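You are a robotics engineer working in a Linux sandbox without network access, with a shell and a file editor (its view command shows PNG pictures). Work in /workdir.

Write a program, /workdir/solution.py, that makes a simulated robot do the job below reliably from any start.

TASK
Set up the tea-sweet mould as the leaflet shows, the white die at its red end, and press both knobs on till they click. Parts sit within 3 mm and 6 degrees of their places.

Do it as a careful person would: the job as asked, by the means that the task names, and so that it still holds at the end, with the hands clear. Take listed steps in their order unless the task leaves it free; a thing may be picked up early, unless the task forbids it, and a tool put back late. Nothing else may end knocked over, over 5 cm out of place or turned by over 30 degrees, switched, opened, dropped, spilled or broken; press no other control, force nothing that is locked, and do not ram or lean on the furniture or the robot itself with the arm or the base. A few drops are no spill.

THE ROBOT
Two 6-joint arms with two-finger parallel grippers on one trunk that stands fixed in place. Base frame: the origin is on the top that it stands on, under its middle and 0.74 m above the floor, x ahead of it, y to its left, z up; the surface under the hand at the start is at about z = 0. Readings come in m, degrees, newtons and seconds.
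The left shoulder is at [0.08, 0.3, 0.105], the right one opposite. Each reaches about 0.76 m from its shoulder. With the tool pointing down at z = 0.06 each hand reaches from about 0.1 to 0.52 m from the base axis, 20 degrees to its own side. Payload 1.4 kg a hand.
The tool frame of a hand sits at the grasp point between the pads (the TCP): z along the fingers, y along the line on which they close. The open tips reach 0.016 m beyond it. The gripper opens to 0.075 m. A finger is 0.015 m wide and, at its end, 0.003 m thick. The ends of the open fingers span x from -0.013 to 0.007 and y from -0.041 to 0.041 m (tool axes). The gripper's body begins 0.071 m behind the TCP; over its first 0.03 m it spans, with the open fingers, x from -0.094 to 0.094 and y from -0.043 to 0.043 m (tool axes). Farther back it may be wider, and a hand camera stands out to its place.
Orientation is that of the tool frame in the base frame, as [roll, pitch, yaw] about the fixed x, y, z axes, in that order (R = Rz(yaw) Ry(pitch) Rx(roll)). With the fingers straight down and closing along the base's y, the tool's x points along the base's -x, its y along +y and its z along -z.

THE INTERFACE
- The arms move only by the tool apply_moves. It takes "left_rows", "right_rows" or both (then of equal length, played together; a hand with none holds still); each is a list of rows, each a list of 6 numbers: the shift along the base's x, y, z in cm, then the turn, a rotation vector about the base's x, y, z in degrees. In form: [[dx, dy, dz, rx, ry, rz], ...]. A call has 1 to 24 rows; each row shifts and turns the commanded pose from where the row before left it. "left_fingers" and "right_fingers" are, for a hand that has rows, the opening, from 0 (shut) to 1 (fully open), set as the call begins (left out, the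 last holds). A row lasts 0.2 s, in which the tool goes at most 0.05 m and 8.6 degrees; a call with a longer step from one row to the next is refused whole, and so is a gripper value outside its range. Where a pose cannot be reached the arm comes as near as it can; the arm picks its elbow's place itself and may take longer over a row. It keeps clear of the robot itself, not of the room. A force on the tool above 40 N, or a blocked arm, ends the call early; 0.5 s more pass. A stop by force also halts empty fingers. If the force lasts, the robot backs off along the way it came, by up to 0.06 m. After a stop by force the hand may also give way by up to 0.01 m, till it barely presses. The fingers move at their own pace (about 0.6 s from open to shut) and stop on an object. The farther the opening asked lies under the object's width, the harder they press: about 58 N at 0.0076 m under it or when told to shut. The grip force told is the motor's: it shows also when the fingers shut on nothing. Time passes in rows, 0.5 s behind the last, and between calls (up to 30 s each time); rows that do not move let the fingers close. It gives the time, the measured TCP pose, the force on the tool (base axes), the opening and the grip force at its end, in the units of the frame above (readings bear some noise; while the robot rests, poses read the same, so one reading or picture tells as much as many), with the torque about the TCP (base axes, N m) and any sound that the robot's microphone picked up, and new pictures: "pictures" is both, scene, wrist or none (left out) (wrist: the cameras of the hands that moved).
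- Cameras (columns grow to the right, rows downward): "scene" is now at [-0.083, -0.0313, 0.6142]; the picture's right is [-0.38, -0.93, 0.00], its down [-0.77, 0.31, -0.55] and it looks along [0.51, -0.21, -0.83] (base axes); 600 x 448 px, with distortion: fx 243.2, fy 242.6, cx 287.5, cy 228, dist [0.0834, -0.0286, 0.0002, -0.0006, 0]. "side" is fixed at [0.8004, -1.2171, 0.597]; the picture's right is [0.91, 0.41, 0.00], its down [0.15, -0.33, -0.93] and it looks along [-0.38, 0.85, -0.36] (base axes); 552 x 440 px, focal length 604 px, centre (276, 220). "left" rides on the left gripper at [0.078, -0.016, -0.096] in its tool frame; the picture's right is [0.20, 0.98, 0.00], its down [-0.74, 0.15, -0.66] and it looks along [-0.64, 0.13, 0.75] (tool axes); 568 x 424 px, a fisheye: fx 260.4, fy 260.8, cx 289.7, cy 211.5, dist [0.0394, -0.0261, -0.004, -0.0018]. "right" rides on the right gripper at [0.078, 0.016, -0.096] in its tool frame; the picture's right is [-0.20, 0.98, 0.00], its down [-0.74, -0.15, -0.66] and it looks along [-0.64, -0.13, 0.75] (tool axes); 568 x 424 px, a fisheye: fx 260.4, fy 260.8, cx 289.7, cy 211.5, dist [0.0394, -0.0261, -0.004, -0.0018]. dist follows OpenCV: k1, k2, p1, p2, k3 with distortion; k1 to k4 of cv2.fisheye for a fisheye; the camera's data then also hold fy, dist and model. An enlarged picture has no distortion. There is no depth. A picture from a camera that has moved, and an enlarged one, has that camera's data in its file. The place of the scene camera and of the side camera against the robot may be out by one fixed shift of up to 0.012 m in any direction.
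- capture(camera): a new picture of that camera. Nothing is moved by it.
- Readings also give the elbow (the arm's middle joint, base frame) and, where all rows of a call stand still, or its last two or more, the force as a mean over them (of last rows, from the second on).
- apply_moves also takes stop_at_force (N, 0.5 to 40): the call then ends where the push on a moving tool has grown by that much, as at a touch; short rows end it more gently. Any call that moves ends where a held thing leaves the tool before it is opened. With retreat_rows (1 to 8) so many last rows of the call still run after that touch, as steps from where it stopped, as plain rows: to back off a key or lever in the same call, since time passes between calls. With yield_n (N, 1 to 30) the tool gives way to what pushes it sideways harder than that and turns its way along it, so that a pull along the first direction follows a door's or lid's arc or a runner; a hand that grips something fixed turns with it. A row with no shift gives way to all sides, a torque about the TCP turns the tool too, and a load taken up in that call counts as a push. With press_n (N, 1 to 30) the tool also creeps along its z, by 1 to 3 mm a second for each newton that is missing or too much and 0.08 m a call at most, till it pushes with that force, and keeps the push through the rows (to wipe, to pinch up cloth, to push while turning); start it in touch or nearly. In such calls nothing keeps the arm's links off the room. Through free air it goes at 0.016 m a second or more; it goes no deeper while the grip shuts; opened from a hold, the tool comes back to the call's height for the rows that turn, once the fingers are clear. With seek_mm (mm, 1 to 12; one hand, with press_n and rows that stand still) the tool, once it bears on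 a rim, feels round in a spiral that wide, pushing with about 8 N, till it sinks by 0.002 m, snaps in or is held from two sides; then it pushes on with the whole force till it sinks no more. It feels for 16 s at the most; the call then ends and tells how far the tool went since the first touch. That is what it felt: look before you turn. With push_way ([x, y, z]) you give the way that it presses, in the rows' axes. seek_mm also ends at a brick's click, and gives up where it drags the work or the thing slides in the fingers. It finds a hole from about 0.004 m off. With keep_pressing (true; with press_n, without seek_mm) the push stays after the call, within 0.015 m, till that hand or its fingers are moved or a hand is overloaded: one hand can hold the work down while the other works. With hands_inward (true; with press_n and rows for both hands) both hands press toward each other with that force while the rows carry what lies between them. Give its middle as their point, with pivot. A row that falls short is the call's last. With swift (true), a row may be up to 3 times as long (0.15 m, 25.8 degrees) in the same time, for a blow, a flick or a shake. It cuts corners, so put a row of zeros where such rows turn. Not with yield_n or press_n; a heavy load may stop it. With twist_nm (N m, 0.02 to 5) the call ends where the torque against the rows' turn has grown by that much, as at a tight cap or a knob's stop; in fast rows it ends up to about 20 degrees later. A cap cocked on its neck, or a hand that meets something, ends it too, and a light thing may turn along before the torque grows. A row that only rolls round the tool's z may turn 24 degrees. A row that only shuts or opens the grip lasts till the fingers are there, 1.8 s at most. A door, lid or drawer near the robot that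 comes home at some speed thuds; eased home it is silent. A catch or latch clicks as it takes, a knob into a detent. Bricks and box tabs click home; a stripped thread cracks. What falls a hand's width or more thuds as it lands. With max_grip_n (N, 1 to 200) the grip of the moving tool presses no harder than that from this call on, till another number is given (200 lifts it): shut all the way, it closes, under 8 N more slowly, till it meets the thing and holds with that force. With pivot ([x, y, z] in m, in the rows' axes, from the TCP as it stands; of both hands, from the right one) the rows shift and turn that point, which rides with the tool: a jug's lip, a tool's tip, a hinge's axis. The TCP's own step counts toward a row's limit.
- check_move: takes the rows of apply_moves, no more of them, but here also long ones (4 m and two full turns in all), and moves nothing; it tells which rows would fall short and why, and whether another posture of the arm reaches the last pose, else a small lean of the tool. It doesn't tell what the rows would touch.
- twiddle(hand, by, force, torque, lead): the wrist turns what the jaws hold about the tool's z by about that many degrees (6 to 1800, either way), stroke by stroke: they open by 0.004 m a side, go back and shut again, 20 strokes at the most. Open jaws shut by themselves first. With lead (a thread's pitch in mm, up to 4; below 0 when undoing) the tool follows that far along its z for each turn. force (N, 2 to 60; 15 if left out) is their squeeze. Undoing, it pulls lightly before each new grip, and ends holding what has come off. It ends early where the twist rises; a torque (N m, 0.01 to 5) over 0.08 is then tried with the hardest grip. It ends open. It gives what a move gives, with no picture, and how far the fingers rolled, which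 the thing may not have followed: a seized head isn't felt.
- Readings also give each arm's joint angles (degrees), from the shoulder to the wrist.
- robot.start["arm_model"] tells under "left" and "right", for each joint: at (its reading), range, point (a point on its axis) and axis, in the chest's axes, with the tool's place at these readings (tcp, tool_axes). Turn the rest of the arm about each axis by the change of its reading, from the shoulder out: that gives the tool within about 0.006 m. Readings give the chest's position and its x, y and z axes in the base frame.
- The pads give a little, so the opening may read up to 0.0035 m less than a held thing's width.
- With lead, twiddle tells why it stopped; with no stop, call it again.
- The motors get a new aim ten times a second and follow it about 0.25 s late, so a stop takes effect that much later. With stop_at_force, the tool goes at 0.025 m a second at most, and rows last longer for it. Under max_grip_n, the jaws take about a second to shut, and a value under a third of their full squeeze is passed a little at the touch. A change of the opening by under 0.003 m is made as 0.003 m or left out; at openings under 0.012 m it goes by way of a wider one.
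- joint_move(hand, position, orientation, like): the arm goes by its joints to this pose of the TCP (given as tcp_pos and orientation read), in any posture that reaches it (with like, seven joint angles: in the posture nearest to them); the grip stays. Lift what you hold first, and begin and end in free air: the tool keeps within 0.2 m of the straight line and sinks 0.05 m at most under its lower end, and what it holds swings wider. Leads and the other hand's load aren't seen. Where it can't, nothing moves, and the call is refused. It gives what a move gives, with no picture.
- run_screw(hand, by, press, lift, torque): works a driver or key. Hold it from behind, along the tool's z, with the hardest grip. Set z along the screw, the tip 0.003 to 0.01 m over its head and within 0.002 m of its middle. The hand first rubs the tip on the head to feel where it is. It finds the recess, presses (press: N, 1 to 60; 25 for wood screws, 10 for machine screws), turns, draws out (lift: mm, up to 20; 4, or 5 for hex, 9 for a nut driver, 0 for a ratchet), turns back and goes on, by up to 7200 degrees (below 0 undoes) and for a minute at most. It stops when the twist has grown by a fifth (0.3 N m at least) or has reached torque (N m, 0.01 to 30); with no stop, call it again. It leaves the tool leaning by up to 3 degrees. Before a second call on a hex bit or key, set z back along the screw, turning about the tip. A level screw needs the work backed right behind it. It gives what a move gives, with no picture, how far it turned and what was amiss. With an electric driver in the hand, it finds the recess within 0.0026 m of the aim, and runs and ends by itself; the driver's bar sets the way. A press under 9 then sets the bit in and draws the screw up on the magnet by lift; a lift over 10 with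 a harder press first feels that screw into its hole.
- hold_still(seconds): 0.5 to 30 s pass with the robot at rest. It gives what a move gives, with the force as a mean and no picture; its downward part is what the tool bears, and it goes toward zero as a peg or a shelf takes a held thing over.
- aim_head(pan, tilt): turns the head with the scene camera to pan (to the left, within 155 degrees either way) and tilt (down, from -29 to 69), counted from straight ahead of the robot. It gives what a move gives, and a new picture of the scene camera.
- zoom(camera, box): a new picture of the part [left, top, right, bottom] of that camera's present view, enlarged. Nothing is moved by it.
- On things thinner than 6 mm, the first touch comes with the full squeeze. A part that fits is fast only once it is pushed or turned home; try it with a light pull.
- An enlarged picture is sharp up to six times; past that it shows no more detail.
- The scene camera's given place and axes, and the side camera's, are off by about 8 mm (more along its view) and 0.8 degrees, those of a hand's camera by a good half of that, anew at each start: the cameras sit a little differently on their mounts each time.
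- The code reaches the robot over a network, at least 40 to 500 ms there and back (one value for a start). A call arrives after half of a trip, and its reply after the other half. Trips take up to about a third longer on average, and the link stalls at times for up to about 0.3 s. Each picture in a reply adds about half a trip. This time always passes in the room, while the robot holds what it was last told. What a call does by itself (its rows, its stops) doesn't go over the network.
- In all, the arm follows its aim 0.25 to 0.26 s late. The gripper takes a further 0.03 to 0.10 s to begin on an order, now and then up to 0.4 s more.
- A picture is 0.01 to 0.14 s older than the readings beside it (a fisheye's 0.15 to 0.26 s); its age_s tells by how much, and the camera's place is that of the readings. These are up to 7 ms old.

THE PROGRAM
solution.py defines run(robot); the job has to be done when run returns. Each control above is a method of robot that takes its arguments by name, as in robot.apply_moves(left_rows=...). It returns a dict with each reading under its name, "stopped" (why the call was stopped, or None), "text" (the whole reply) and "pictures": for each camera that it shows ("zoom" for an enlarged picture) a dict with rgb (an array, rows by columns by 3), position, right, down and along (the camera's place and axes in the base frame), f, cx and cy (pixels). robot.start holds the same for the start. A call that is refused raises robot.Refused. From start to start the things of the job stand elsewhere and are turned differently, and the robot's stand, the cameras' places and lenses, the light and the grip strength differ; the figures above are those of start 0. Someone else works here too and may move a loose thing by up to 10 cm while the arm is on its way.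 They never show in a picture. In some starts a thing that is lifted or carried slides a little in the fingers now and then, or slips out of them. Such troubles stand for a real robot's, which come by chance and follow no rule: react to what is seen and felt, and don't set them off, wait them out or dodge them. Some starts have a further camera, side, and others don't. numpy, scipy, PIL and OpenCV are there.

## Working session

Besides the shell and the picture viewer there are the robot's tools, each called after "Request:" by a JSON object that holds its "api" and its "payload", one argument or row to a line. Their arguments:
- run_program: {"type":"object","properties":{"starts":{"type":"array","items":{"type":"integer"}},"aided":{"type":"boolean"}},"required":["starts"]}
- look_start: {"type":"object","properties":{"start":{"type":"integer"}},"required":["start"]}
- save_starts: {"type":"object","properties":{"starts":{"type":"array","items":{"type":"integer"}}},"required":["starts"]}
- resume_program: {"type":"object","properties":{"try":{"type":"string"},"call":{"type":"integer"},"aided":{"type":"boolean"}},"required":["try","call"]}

Start 0 reads:
t: 0.0
left_tcp_pos: [0.3918, 0.2949, 0.1138]
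left_orientation: [-179.5, -2.1, -180.0]
left_contact_force: [0.1, 0.0, 0.0]
left_torque: [-0.03, 0.0, 0.01]
left_gripper_width: 0.0749
left_gripper_force: 0.0
left_joint angles: [0.5, 25.2, 0.0, 76.6, 80.3, 89.5, 0.6]
left_elbow: [0.1929, 0.299, 0.3442]
right_tcp_pos: [0.2442, -0.4914, 0.1184]
right_orientation: [180.0, -0.4, 179.7]
right_contact_force: [0.1, 0.6, -0.4]
right_torque: [0.0, 0.0, -0.03]
right_gripper_width: 0.0749
right_gripper_force: 0.1
right_joint angles: [-39.9, 5.9, 0.0, 99.9, 74.5, 90.2, -39.6]
right_elbow: [0.096, -0.33, 0.3681]
chest position: [0.0, -0.0, 0.105]
chest axes: [[1.0, 0.0, 0.0], [0.0, 1.0, 0.0], [0.0, 0.0, 1.0]]
head pan, tilt: [-22.1, 56.4]
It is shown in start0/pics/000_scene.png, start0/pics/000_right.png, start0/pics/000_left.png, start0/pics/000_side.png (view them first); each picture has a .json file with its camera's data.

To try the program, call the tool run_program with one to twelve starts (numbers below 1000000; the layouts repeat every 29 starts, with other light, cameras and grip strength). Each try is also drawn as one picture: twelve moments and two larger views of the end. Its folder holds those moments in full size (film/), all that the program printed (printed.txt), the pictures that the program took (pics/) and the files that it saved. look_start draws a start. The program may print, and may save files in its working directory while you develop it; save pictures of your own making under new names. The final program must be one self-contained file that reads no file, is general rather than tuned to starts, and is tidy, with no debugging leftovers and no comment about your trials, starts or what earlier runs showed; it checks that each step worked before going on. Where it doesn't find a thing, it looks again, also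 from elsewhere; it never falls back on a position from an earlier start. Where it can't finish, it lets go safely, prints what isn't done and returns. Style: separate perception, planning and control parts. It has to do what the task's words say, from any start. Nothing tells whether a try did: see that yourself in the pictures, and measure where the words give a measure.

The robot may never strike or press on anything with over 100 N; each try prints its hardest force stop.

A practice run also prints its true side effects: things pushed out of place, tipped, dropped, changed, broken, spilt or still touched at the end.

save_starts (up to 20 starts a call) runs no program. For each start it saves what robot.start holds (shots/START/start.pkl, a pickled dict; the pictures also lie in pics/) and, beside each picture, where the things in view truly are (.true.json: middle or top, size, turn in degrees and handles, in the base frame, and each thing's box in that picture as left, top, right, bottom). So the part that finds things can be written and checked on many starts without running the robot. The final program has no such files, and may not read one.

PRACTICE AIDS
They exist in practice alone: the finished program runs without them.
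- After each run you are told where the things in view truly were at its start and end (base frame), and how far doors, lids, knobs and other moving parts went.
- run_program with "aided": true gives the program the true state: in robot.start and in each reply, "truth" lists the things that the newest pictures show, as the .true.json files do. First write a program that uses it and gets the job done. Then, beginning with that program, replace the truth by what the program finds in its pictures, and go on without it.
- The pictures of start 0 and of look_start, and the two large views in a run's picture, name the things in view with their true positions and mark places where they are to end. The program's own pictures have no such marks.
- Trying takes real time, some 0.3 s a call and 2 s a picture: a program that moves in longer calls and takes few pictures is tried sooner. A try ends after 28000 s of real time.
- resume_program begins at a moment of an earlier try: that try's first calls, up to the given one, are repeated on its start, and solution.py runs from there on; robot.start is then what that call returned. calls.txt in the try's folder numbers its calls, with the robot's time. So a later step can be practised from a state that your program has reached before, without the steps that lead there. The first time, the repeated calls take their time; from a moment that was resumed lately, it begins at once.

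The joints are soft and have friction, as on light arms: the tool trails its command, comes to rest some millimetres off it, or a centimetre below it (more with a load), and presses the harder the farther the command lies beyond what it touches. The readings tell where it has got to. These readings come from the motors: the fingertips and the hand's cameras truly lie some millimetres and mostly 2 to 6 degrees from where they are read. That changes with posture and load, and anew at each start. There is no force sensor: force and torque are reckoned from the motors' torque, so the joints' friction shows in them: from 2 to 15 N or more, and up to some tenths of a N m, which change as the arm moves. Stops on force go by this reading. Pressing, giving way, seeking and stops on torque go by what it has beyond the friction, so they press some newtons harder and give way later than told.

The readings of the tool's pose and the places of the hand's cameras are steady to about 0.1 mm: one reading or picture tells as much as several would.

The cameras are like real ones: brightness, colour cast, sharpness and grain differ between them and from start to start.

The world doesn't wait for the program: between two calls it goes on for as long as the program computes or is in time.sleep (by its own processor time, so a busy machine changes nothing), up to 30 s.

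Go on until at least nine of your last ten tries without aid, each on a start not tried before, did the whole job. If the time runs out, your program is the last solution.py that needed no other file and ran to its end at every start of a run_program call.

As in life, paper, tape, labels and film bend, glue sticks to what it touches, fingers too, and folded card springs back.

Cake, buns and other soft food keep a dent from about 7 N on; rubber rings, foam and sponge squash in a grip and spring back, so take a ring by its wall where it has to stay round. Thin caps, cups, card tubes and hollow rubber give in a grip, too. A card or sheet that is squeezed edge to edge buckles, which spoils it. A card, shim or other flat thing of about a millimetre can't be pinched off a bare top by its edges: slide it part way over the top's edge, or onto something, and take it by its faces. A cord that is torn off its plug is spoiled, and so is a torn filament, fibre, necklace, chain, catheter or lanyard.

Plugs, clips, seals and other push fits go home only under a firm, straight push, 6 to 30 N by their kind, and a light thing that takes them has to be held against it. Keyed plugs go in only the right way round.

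```bash
cd /workdir; ls -laR . | head -50; cat start0/pics/*.json; nproc; free -g; python3 -V; pip list 2>/dev/null
```

```text
.:
total 16
drwxr-xr-x  4 agent agent 4096 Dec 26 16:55 .
drwxr-xr-x 22 root  root  4096 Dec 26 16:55 ..
drwxr-xr-x  2 agent agent 4096 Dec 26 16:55 pics
drwxr-xr-x  3 agent agent 4096 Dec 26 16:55 start0

./pics:
total 8
drwxr-xr-x 2 agent agent 4096 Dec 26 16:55 .
drwxr-xr-x 4 agent agent 4096 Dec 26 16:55 ..

./start0:
total 12
drwxr-xr-x 3 agent agent 4096 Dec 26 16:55 .
drwxr-xr-x 4 agent agent 4096 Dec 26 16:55 ..
drwxr-xr-x 2 agent agent 4096 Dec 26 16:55 pics

./start0/pics:
total 1484
drwxr-xr-x 2 agent agent   4096 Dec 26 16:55 .
drwxr-xr-x 3 agent agent   4096 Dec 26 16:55 ..
-rw-r--r-- 1 agent agent    273 Jan  1  1970 000_left.json
-rw-r--r-- 1 agent agent 299363 Jan  1  1970 000_left.png
-rw-r--r-- 1 agent agent    277 Jan  1  1970 000_right.json
-rw-r--r-- 1 agent agent 364779 Jan  1  1970 000_right.png
-rw-r--r-- 1 agent agent    279 Jan  1  1970 000_scene.json
-rw-r--r-- 1 agent agent 423905 Jan  1  1970 000_scene.png
-rw-r--r-- 1 agent agent    197 Jan  1  1970 000_side.json
-rw-r--r-- 1 agent agent 394540 Jan  1  1970 000_side.png
{"position": [0.3166, 0.279, 0.2131], "right": [-0.2048, 0.9788, 0.0004], "down": [0.762, 0.1592, 0.6277], "along": [0.6144, 0.1289, -0.7784], "f": 260.4, "cx": 289.7, "cy": 211.5, "fy": 260.8, "dist": [0.0394, -0.0261, -0.004, -0.0018], "model": "fisheye", "age_s": 0.258}{"position": [0.1666, -0.4755, 0.2155], "right": [0.2064, 0.9785, -0.0007], "down": [0.7426, -0.1561, 0.6514], "along": [0.6372, -0.135, -0.7588], "f": 260.4, "cx": 289.7, "cy": 211.5, "fy": 260.8, "dist": [0.0394, -0.0261, -0.004, -0.0018], "model": "fisheye", "age_s": 0.208}{"position": [-0.083, -0.0313, 0.6142], "right": [-0.3761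, -0.9266, 0.0], "down": [-0.7716, 0.3132, -0.5536], "along": [0.5129, -0.2082, -0.8328], "f": 243.2, "cx": 287.5, "cy": 228.0, "fy": 242.6, "dist": [0.0834, -0.0286, 0.0002, -0.0006, 0], "model": "radial", "age_s": 0.015}{"position": [0.8004, -1.2171, 0.597], "right": [0.9131, 0.4078, 0.0], "down": [0.1475, -0.3304, -0.9322], "along": [-0.3801, 0.8512, -0.3618], "f": 604.4, "cx": 276.0, "cy": 220.0, "age_s": 0.044}2
               total        used        free      shared  buff/cache   available
Mem:               3           0           3           0           0           3
Swap:              0           0           0
Python 3.13.15
```

View /workdir/start0/pics/000_scene.png

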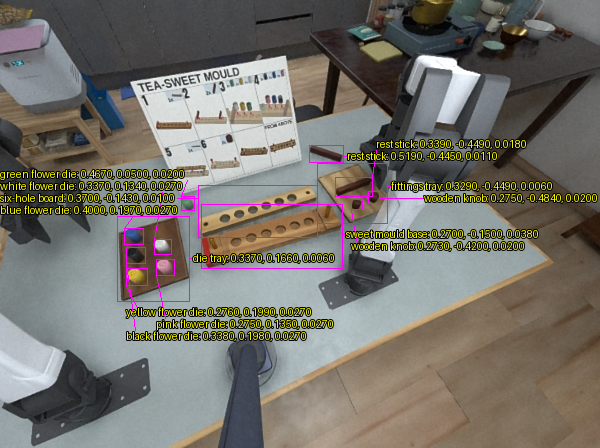

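View /workdir/start0/pics/000_right.png

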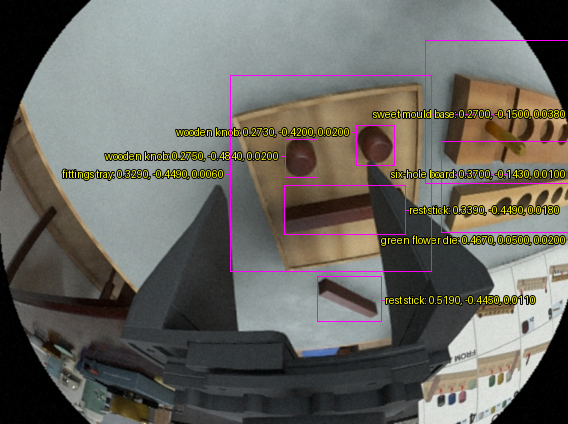

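View /workdir/start0/pics/000_left.png

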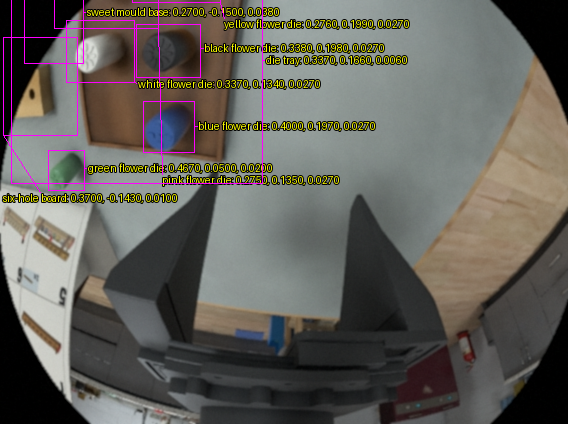

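View /workdir/start0/pics/000_side.png

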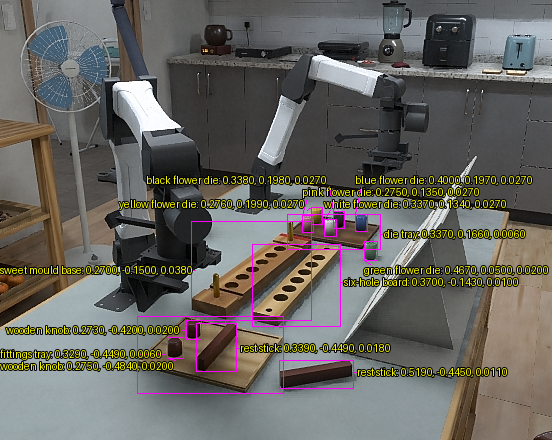

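```bash
cd /workdir; cat > solution.py <<'E'
import numpy as np, pickle
def run(robot):
    s=robot.start
    print({k:v for k,v in s.items() if k not in('pictures',)})
    for box in ([125,50,310,190],[125,70,220,145],[205,55,300,130],[140,120,235,195],[215,105,310,180],[190,175,350,275],[305,135,400,230],[110,185,210,305]):
        r=robot.zoom(camera='scene',box=box)
        print(r['text'], {k:(v if k!='rgb' else v.shape) for k,v in r['pictures']['zoom'].items()})
    r=robot.zoom(camera='side',box=[130,200,400,400])
E
```

```text
(no output)
```

Request:
{"api": "run_program", "payload": {
  "starts": [0],
  "aided": true
}}

```text
start 0: the program ran to its end; ended at 2 s after 9 calls; force stops 0; side effects: none; picture: runs/001_start0/film.png
truly, at the start (base frame, m): sweet mould base middle [0.27, -0.15, 0.038], turned -94.0 degrees; rest stick middle [0.519, -0.445, 0.011], turned -50.0 degrees; rest stick middle [0.339, -0.449, 0.018], turned 2.0 degrees; white flower die middle [0.337, 0.134, 0.027], turned -91.0 degrees; yellow flower die middle [0.276, 0.199, 0.027], turned -91.0 degrees; green flower die middle [0.467, 0.05, 0.02], turned -44.0 degrees; pink flower die middle [0.275, 0.135, 0.027], turned -91.0 degrees; blue flower die middle [0.4, 0.197, 0.027], turned -91.0 degrees; black flower die middle [0.338, 0.198, 0.027], turned -91.0 degrees; six-hole board middle [0.37, -0.143, 0.01], turned -90.0 degrees; wooden knob middle [0.273, -0.42, 0.02], turned -88.0 degrees; wooden knob middle [0.275, -0.484, 0.02], turned -88.0 degrees; fittings tray middle [0.329, -0.449, 0.006], turned -88.0 degrees; die tray middle [0.337, 0.166, 0.006], turned -91.0 degrees
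truly, at the end (base frame, m): sweet mould base middle [0.27, -0.15, 0.038], turned -94.0 degrees; rest stick middle [0.519, -0.445, 0.011], turned -50.0 degrees; rest stick middle [0.339, -0.449, 0.018], turned 2.0 degrees; white flower die middle [0.337, 0.134, 0.027], turned -91.0 degrees; yellow flower die middle [0.276, 0.199, 0.027], turned -91.0 degrees; green flower die middle [0.467, 0.05, 0.02], turned -44.0 degrees; pink flower die middle [0.275, 0.135, 0.027], turned -91.0 degrees; blue flower die middle [0.4, 0.197, 0.027], turned -91.0 degrees; black flower die middle [0.338, 0.198, 0.027], turned -91.0 degrees; six-hole board middle [0.37, -0.143, 0.01], turned -90.0 degrees; wooden knob middle [0.273, -0.42, 0.02], turned -88.0 degrees; wooden knob middle [0.275, -0.484, 0.02], turned -88.0 degrees; fittings tray middle [0.329, -0.449, 0.006], turned -88.0 degrees; die tray middle [0.337, 0.166, 0.006], turned -91.0 degrees
4], [0.0044, 1.0, 0.0002], [-0.0064, 0.0002, -1.0]]}}}
3.30 times; it has an f, cx and cy of its own {'position': array([-0.083 , -0.0313,  0.6142]), 'right': array([-0.3761, -0.9266,  0.    ]), 'down': array([-0.7716,  0.3132, -0.5536]), 'along': array([ 0.5129, -0.2082, -0.8328]), 'f': 801.9, 'cx': 522.3, 'cy': 568.6, 'age_s': 0.015, 'rgb': (447, 600, 3)}
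6.12 times; it has an f, cx and cy of its own {'position': array([-0.083 , -0.0313,  0.6142]), 'right': array([-0.3761, -0.9266,  0.    ]), 'down': array([-0.7716,  0.3132, -0.5536]), 'along': array([ 0.5129, -0.2082, -0.8328]), 'f': 1487.6, 'cx': 978.7, 'cy': 938.0, 'age_s': 0.029, 'rgb': (447, 600, 3)}
6.24 times; it has an f, cx and cy of its own {'position': array([-0.083 , -0.0313,  0.6142]), 'right': array([-0.3761, -0.9266,  0.    ]), 'down': array([-0.7716,  0.3132, -0.5536]), 'along': array([ 0.5129, -0.2082, -0.8328]), 'f': 1517.8, 'cx': 513.5, 'cy': 1047.7, 'age_s': 0.042, 'rgb': (447, 600, 3)}
6.02 times; it has an f, cx and cy of its own {'position': array([-0.083 , -0.0313,  0.6142]), 'right': array([-0.3761, -0.9266,  0.    ]), 'down': array([-0.7716,  0.3132, -0.5536]), 'along': array([ 0.5129, -0.2082, -0.8328]), 'f': 1465.0, 'cx': 887.2, 'cy': 640.7, 'age_s': 0.022, 'rgb': (447, 600, 3)}
6.09 times; it has an f, cx and cy of its own {'position': array([-0.083 , -0.0313,  0.6142]), 'right': array([-0.3761, -0.9266,  0.    ]), 'down': array([-0.7716,  0.3132, -0.5536]), 'along': array([ 0.5129, -0.2082, -0.8328]), 'f': 1481.1, 'cx': 450.1, 'cy': 736.7, 'age_s': 0.035, 'rgb': (447, 600, 3)}
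3.79 times; it has an f, cx and cy of its own {'position': array([-0.083 , -0.0313,  0.6142]), 'right': array([-0.3761, -0.9266,  0.    ]), 'down': array([-0.7716,  0.3132, -0.5536]), 'along': array([ 0.5129, -0.2082, -0.8328]), 'f': 921.0, 'cx': 364.2, 'cy': 234.5, 'age_s': 0.015, 'rgb': (447, 600, 3)}
4.74 times; it has an f, cx and cy of its own {'position': array([-0.083 , -0.0313,  0.6142]), 'right': array([-0.3761, -0.9266,  0.    ]), 'down': array([-0.7716,  0.3132, -0.5536]), 'along': array([ 0.5129, -0.2082, -0.8328]), 'f': 1153.6, 'cx': -4.1, 'cy': 437.1, 'age_s': 0.018, 'rgb': (447, 600, 3)}
3.77 times; it has an f, cx and cy of its own {'position': array([-0.083 , -0.0313,  0.6142]), 'right': array([-0.3761, -0.9266,  0.    ]), 'down': array([-0.7716,  0.3132, -0.5536]), 'along': array([ 0.5129, -0.2082, -0.8328]), 'f': 916.4, 'cx': 766.5, 'cy': 160.5, 'age_s': 0.031, 'rgb': (447, 600, 3)}
```

Request:
{"api": "save_starts", "payload": {
  "starts": [0,1,2,3,4,5,6,7,8,9,10,11,12,13,14]
}}

```text
shots/0: start.pkl, pics/000_scene.true.json, pics/000_right.true.json, pics/000_left.true.json, pics/000_side.true.json
shots/1: start.pkl, pics/000_scene.true.json, pics/000_right.true.json, pics/000_left.true.json, pics/000_side.true.json
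shots/2: start.pkl, pics/000_scene.true.json, pics/000_right.true.json, pics/000_left.true.json, pics/000_side.true.json
shots/3: start.pkl, pics/000_scene.true.json, pics/000_right.true.json, pics/000_left.true.json, pics/000_side.true.json
shots/4: start.pkl, pics/000_scene.true.json, pics/000_right.true.json, pics/000_left.true.json, pics/000_side.true.json
shots/5: start.pkl, pics/000_scene.true.json, pics/000_right.true.json, pics/000_left.true.json, pics/000_side.true.json
shots/6: start.pkl, pics/000_scene.true.json, pics/000_right.true.json, pics/000_left.true.json, pics/000_side.true.json
shots/7: start.pkl, pics/000_scene.true.json, pics/000_right.true.json, pics/000_left.true.json, pics/000_side.true.json
shots/8: start.pkl, pics/000_scene.true.json, pics/000_right.true.json, pics/000_left.true.json, pics/000_side.true.json
shots/9: start.pkl, pics/000_scene.true.json, pics/000_right.true.json, pics/000_left.true.json, pics/000_side.true.json
shots/10: start.pkl, pics/000_scene.true.json, pics/000_right.true.json, pics/000_left.true.json, pics/000_side.true.json
shots/11: start.pkl, pics/000_scene.true.json, pics/000_right.true.json, pics/000_left.true.json, pics/000_side.true.json
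shots/12: start.pkl, pics/000_scene.true.json, pics/000_right.true.json, pics/000_left.true.json, pics/000_side.true.json
shots/13: start.pkl, pics/000_scene.true.json, pics/000_right.true.json, pics/000_left.true.json, pics/000_side.true.json
shots/14: start.pkl, pics/000_scene.true.json, pics/000_right.true.json, pics/000_left.true.json, pics/000_side.true.json
```

```bash
cd /workdir; ls -R runs/001_start0; cat runs/001_start0/printed.txt | head -c 9000; cat runs/001_start0/calls.txt; cat shots/0/pics/000_scene.true.json
```

```text
runs/001_start0:
calls.txt
film
film.png
pics
printed.txt
solution.py

runs/001_start0/film:
00_0s.png
01_0s.png
02_0s.png
03_0s.png
04_0s.png
05_0s.png
06_2s.png
07_2s.png
08_2s.png
09_2s.png
10_2s.png
11_2s.png

runs/001_start0/pics:
000_left.json
000_left.png
000_right.json
000_right.png
000_scene.json
000_scene.png
000_side.json
000_side.png
001_zoom.json
001_zoom.png
002_zoom.json
002_zoom.png
003_zoom.json
003_zoom.png
004_zoom.json
004_zoom.png
005_zoom.json
005_zoom.png
006_zoom.json
006_zoom.png
007_zoom.json
007_zoom.png
008_zoom.json
008_zoom.png
009_zoom.json
009_zoom.png
{'stopped': None, 'text': 't: 0.0\nleft_tcp_pos: [0.3918, 0.2949, 0.1138]\nleft_orientation: [-179.5, -2.1, -180.0]\nleft_contact_force: [0.1, 0.0, 0.0]\nleft_torque: [-0.03, 0.0, 0.01]\nleft_gripper_width: 0.0749\nleft_gripper_force: 0.0\nleft_joint angles: [0.5, 25.2, 0.0, 76.6, 80.3, 89.5, 0.6]\nleft_elbow: [0.1929, 0.299, 0.3442]\nright_tcp_pos: [0.2442, -0.4914, 0.1184]\nright_orientation: [180.0, -0.4, 179.7]\nright_contact_force: [0.1, 0.6, -0.4]\nright_torque: [0.0, 0.0, -0.03]\nright_gripper_width: 0.0749\nright_gripper_force: 0.1\nright_joint angles: [-39.9, 5.9, 0.0, 99.9, 74.5, 90.2, -39.6]\nright_elbow: [0.096, -0.33, 0.3681]\nchest position: [0.0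, -0.0, 0.105]\nchest axes: [[1.0, 0.0, 0.0], [0.0, 1.0, 0.0], [0.0, 0.0, 1.0]]\nhead pan, tilt: [-22.1, 56.4]', 't': 0.0, 'left_tcp_pos': [0.3918, 0.2949, 0.1138], 'left_orientation': [-179.5, -2.1, -180.0], 'left_contact_force': [0.1, 0.0, 0.0], 'left_torque': [-0.03, 0.0, 0.01], 'left_gripper_width': 0.0749, 'left_gripper_force': 0.0, 'left_joint angles': [0.5, 25.2, 0.0, 76.6, 80.3, 89.5, 0.6], 'left_elbow': [0.1929, 0.299, 0.3442], 'right_tcp_pos': [0.2442, -0.4914, 0.1184], 'right_orientation': [180.0, -0.4, 179.7], 'right_contact_force': [0.1, 0.6, -0.4], 'right_torque': [0.0, 0.0, -0.03], 'right_gripper_width': 0.0749, 'right_gripper_force': 0.1, 'right_joint angles': [-39.9, 5.9, 0.0, 99.9, 74.5, 90.2, -39.6], 'right_elbow': [0.096, -0.33, 0.3681], 'chest position': [0.0, -0.0, 0.105], 'chest axes': [[1.0, 0.0, 0.0], [0.0, 1.0, 0.0], [0.0, 0.0, 1.0]], 'head pan, tilt': [-22.1, 56.4], 'truth': [{'name': 'sweet mould base', 'centre': [0.27, -0.15, 0.038], 'size': [0.38, 0.08, 0.076], 'yaw': -94.0, 'tilt': 0, 'foot_top_z': [0.0, 0.076]}, {'name': 'rest stick', 'centre': [0.519, -0.445, 0.011], 'size': [0.016, 0.12, 0.022], 'yaw': -50.0, 'tilt': 0, 'foot_top_z': [0.0, 0.022]}, {'name': 'rest stick', 'centre': [0.339, -0.449, 0.018], 'size': [0.016, 0.12, 0.022], 'yaw': 2.0, 'tilt': 0, 'foot_top_z': [0.007, 0.029]}, {'name': 'white flower die', 'centre': [0.337, 0.134, 0.027], 'size': [0.028, 0.028, 0.039], 'yaw': -91.0, 'tilt': 0, 'foot_top_z': [0.007, 0.046]}, {'name': 'yellow flower die', 'centre': [0.276, 0.199, 0.027], 'size': [0.028, 0.028, 0.039], 'yaw': -91.0, 'tilt': 0, 'foot_top_z': [0.007, 0.046]}, {'name': 'green flower die', 'centre': [0.467, 0.05, 0.02], 'size': [0.028, 0.028, 0.039], 'yaw': -44.0, 'tilt': 0, 'foot_top_z': [0.0, 0.039]}, {'name': 'pink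 flower die', 'centre': [0.275, 0.135, 0.027], 'size': [0.028, 0.028, 0.039], 'yaw': -91.0, 'tilt': 0, 'foot_top_z': [0.007, 0.046]}, {'name': 'blue flower die', 'centre': [0.4, 0.197, 0.027], 'size': [0.028, 0.028, 0.039], 'yaw': -91.0, 'tilt': 0, 'foot_top_z': [0.007, 0.046]}, {'name': 'black flower die', 'centre': [0.338, 0.198, 0.027], 'size': [0.028, 0.028, 0.039], 'yaw': -91.0, 'tilt': 0, 'foot_top_z': [0.007, 0.046]}, {'name': 'six-hole board', 'centre': [0.37, -0.143, 0.01], 'size': [0.356, 0.054, 0.02], 'yaw': -90.0, 'tilt': 0, 'foot_top_z': [0.0, 0.02]}, {'name': 'wooden knob', 'centre': [0.273, -0.42, 0.02], 'size': [0.026, 0.026, 0.026], 'yaw': -88.0, 'tilt': 0, 'foot_top_z': [0.007, 0.033]}, {'name': 'wooden knob', 'centre': [0.275, -0.484, 0.02], 'size': [0.026, 0.026, 0.026], 'yaw': -88.0, 'tilt': 0, 'foot_top_z': [0.007, 0.033]}, {'name': 'fittings tray', 'centre': [0.329, -0.449, 0.006], 'size': [0.16, 0.2, 0.011], 'yaw': -88.0, 'tilt': 0, 'foot_top_z': [0.0, 0.011]}, {'name': 'die tray', 'centre': [0.337, 0.166, 0.006], 'size': [0.15, 0.2, 0.011], 'yaw': -91.0, 'tilt': 0, 'foot_top_z': [0.0, 0.011]}], 'arm_model': {'left': {'at': [0.55, 25.23, 0.0, 76.56, 80.31, 89.52, 0.59], 'range': [[-148.0, 173.0], [-88.0, 118.0], [0.0, 0.0], [2.0, 175.0], [-88.0, 88.0], [2.0, 178.0], [-118.0, 118.0]], 'point': [[0.06, 0.3, -0.0409], [0.08, 0.2998, 0.0], [0.08, 0.2998, 0.0], [0.1925, 0.2987, 0.2389], [0.4446, 0.2963, 0.2475], [0.4813, 0.296, 0.1721], [0.4406, 0.2961, 0.1383]], 'axis': [[0.0, 0.0, -1.0], [0.0096, 1.0, 0.0], [0.0, 0.0, 0.0], [0.0096, 1.0, 0.0], [0.0096, 1.0, 0.0], [0.9993, -0.0096, -0.0367], [0.0368, 0.0079, 0.9993]], 'slides': [False, False, False, False, False, False, False], 'tcp': [0.3918, 0.295, 0.009], 'tool_axes': [[-0.9993, -0.0008, 0.0368], [-0.0011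, 1.0, -0.0079], [-0.0368, -0.0079, -0.9993]]}, 'right': {'at': [-39.9, 5.91, 0.0, 99.92, 74.46, 90.23, -39.65], 'range': [[-148.0, 173.0], [-88.0, 118.0], [0.0, 0.0], [2.0, 175.0], [-88.0, 88.0], [2.0, 178.0], [-118.0, 118.0]], 'point': [[0.06, -0.3, -0.0409], [0.0754, -0.3128, 0.0], [0.0754, -0.3128, 0.0], [0.0962, -0.3302, 0.2626], [0.2896, -0.4919, 0.2535], [0.3196, -0.5171, 0.1793], [0.2891, -0.4917, 0.1442]], 'axis': [[0.0, 0.0, 1.0], [0.6415, 0.7672, 0.0], [0.0, 0.0, 0.0], [0.6415, 0.7672, 0.0], [0.6415, 0.7672, 0.0], [-0.7671, 0.6415, 0.005], [-0.0064, 0.0002, -1.0]], 'slides': [False, False, False, False, False, False, False], 'tcp': [0.2442, -0.4915, 0.0135], 'tool_axes': [[-1.0, 0.0044, 0.0064], [0.0044, 1.0, 0.0002], [-0.0064, 0.0002, -1.0]]}}}
3.30 times; it has an f, cx and cy of its own {'position': array([-0.083 , -0.0313,  0.6142]), 'right': array([-0.3761, -0.9266,  0.    ]), 'down': array([-0.7716,  0.3132, -0.5536]), 'along': array([ 0.5129, -0.2082, -0.8328]), 'f': 801.9, 'cx': 522.3, 'cy': 568.6, 'age_s': 0.015, 'rgb': (447, 600, 3)}
6.12 times; it has an f, cx and cy of its own {'position': array([-0.083 , -0.0313,  0.6142]), 'right': array([-0.3761, -0.9266,  0.    ]), 'down': array([-0.7716,  0.3132, -0.5536]), 'along': array([ 0.5129, -0.2082, -0.8328]), 'f': 1487.6, 'cx': 978.7, 'cy': 938.0, 'age_s': 0.029, 'rgb': (447, 600, 3)}
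6.24 times; it has an f, cx and cy of its own {'position': array([-0.083 , -0.0313,  0.6142]), 'right': array([-0.3761, -0.9266,  0.    ]), 'down': array([-0.7716,  0.3132, -0.5536]), 'along': array([ 0.5129, -0.2082, -0.8328]), 'f': 1517.8, 'cx': 513.5, 'cy': 1047.7, 'age_s': 0.042, 'rgb': (447, 600, 3)}
6.02 times; it has an f, cx and cy of its own {'position': array([-0.083 , -0.0313,  0.6142]), 'right': array([-0.3761, -0.9266,  0.    ]), 'down': array([-0.7716,  0.3132, -0.5536]), 'along': array([ 0.5129, -0.2082, -0.8328]), 'f': 1465.0, 'cx': 887.2, 'cy': 640.7, 'age_s': 0.022, 'rgb': (447, 600, 3)}
6.09 times; it has an f, cx and cy of its own {'position': array([-0.083 , -0.0313,  0.6142]), 'right': array([-0.3761, -0.9266,  0.    ]), 'down': array([-0.7716,  0.3132, -0.5536]), 'along': array([ 0.5129, -0.2082, -0.8328]), 'f': 1481.1, 'cx': 450.1, 'cy': 736.7, 'age_s': 0.035, 'rgb': (447, 600, 3)}
3.79 times; it has an f, cx and cy of its own {'position': array([-0.083 , -0.0313,  0.6142]), 'right': array([-0.3761, -0.9266,  0.    ]), 'down': array([-0.7716,  0.3132, -0.5536]), 'along': array([ 0.5129, -0.2082, -0.8328]), 'f': 921.0, 'cx': 364.2, 'cy': 234.5, 'age_s': 0.015, 'rgb': (447, 600, 3)}
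4.74 times; it has an f, cx and cy of its own {'position': array([-0.083 , -0.0313,  0.6142]), 'right': array([-0.3761, -0.9266,  0.    ]), 'down': array([-0.7716,  0.3132, -0.5536]), 'along': array([ 0.5129, -0.2082, -0.8328]), 'f': 1153.6, 'cx': -4.1, 'cy': 437.1, 'age_s': 0.018, 'rgb': (447, 600, 3)}
3.77 times; it has an f, cx and cy of its own {'position': array([-0.083 , -0.0313,  0.6142]), 'right': array([-0.3761, -0.9266,  0.    ]), 'down': array([-0.7716,  0.3132, -0.5536]), 'along': array([ 0.5129, -0.2082, -0.8328]), 'f': 916.4, 'cx': 766.5, 'cy': 160.5, 'age_s': 0.031, 'rgb': (447, 600, 3)}
1 0.1 s zoom
2 0.3 s zoom
3 0.5 s zoom
4 0.6 s zoom
5 0.8 s zoom
6 1.0 s zoom
7 1.2 s zoom
8 1.4 s zoom
9 1.5 s zoom
{"time_s": 0.0, "things": [{"name": "sweet mould base", "centre": [0.27, -0.15, 0.038], "size": [0.38, 0.08, 0.076], "yaw": -94.0, "tilt": 0, "foot_top_z": [0.0, 0.076], "box": [201, 204, 342, 268]}, {"name": "rest stick", "centre": [0.519, -0.445, 0.011], "size": [0.016, 0.12, 0.022], "yaw": -50.0, "tilt": 0, "foot_top_z": [0.0, 0.022], "box": [309, 145, 343, 162]}, {"name": "rest stick", "centre": [0.339, -0.449, 0.018], "size": [0.016, 0.12, 0.022], "yaw": 2.0, "tilt": 0, "foot_top_z": [0.007, 0.029], "box": [335, 177, 372, 196]}, {"name": "white flower die", "centre": [0.337, 0.134, 0.027], "size": [0.028, 0.028, 0.039], "yaw": -91.0, "tilt": 0, "foot_top_z": [0.007, 0.046], "box": [154, 239, 171, 254]}, {"name": "yellow flower die", "centre": [0.276, 0.199, 0.027], "size": [0.028, 0.028, 0.039], "yaw": -91.0, "tilt": 0, "foot_top_z": [0.007, 0.046], "box": [126, 268, 147, 285]}, {"name": "green flower die", "centre": [0.467, 0.05, 0.02], "size": [0.028, 0.028, 0.039], "yaw": -44.0, "tilt": 0, "foot_top_z": [0.0, 0.039], "box": [181, 196, 194, 210]}, {"name":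 "pink flower die", "centre": [0.275, 0.135, 0.027], "size": [0.028, 0.028, 0.039], "yaw": -91.0, "tilt": 0, "foot_top_z": [0.007, 0.046], "box": [156, 259, 174, 275]}, {"name": "blue flower die", "centre": [0.4, 0.197, 0.027], "size": [0.028, 0.028, 0.039], "yaw": -91.0, "tilt": 0, "foot_top_z": [0.007, 0.046], "box": [124, 228, 143, 244]}, {"name": "black flower die", "centre": [0.338, 0.198, 0.027], "size": [0.028, 0.028, 0.039], "yaw": -91.0, "tilt": 0, "foot_top_z": [0.007, 0.046], "box": [126, 247, 145, 263]}, {"name": "six-hole board", "centre": [0.37, -0.143, 0.01], "size": [0.356, 0.054, 0.02], "yaw": -90.0, "tilt": 0, "foot_top_z": [0.0, 0.02], "box": [198, 185, 317, 237]}, {"name": "wooden knob", "centre": [0.273, -0.42, 0.02], "size": [0.026, 0.026, 0.026], "yaw": -88.0, "tilt": 0, "foot_top_z": [0.007, 0.033], "box": [351, 199, 362, 209]}, {"name": "wooden knob", "centre": [0.275, -0.484, 0.02], "size": [0.026, 0.026, 0.026], "yaw": -88.0, "tilt": 0, "foot_top_z": [0.007, 0.033], "box": [368, 191, 379, 203]}, {"name": "fittings tray", "centre": [0.329, -0.449, 0.006], "size": [0.16, 0.2, 0.011], "yaw": -88.0, "tilt": 0, "foot_top_z": [0.0, 0.011], "box": [317, 163, 387, 223]}, {"name": "die tray", "centre": [0.337, 0.166, 0.006], "size": [0.15, 0.2, 0.011], "yaw": -91.0, "tilt": 0, "foot_top_z": [0.0, 0.011], "box": [117, 216, 189, 301]}]}
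```

View /workdir/runs/001_start0/film.png

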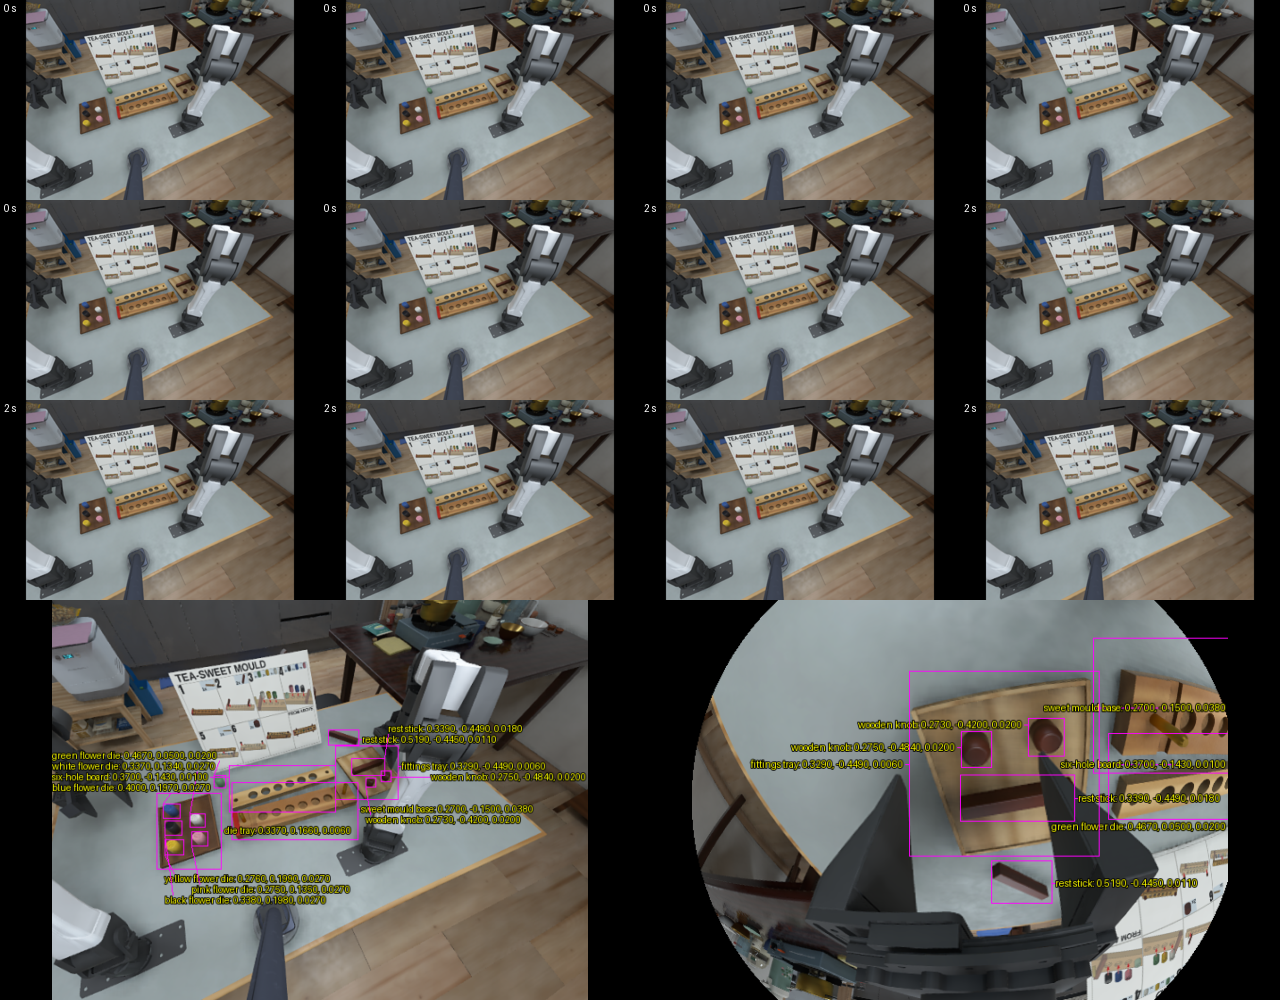

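```bash
cd /workdir; cat > mont.py <<'E'
import sys
from PIL import Image, ImageDraw
def mont(files,out,cols=2,scale=1.0,labels=None):
    ims=[Image.open(f).convert('RGB') if isinstance(f,str) else Image.fromarray(f) for f in files]
    ims=[i.resize((int(i.width*scale),int(i.height*scale)),Image.LANCZOS) for i in ims]
    w=max(i.width for i in ims);h=max(i.height for i in ims)
    rows=(len(ims)+cols-1)//cols
    M=Image.new('RGB',(w*cols,h*rows))
    for k,i in enumerate(ims):
        M.paste(i,((k%cols)*w,(k//cols)*h))
        lab=labels[k] if labels else (files[k][-28:] if isinstance(files[k],str) else str(k))
        ImageDraw.Draw(M).text(((k%cols)*w+2,(k//cols)*h+2),lab,fill=(255,255,0))
    M.save(out)
if __name__=='__main__':
    mont(sys.argv[4:],sys.argv[1],int(sys.argv[2]),float(sys.argv[3]))
E
mkdir -p v; P=runs/001_start0/pics; python3 mont.py v/a.png 2 1.3 $P/00[2-5]_zoom.png; python3 mont.py v/b.png 2 1.2 $P/00[6-9]_zoom.png
```

```text
(no output)
```

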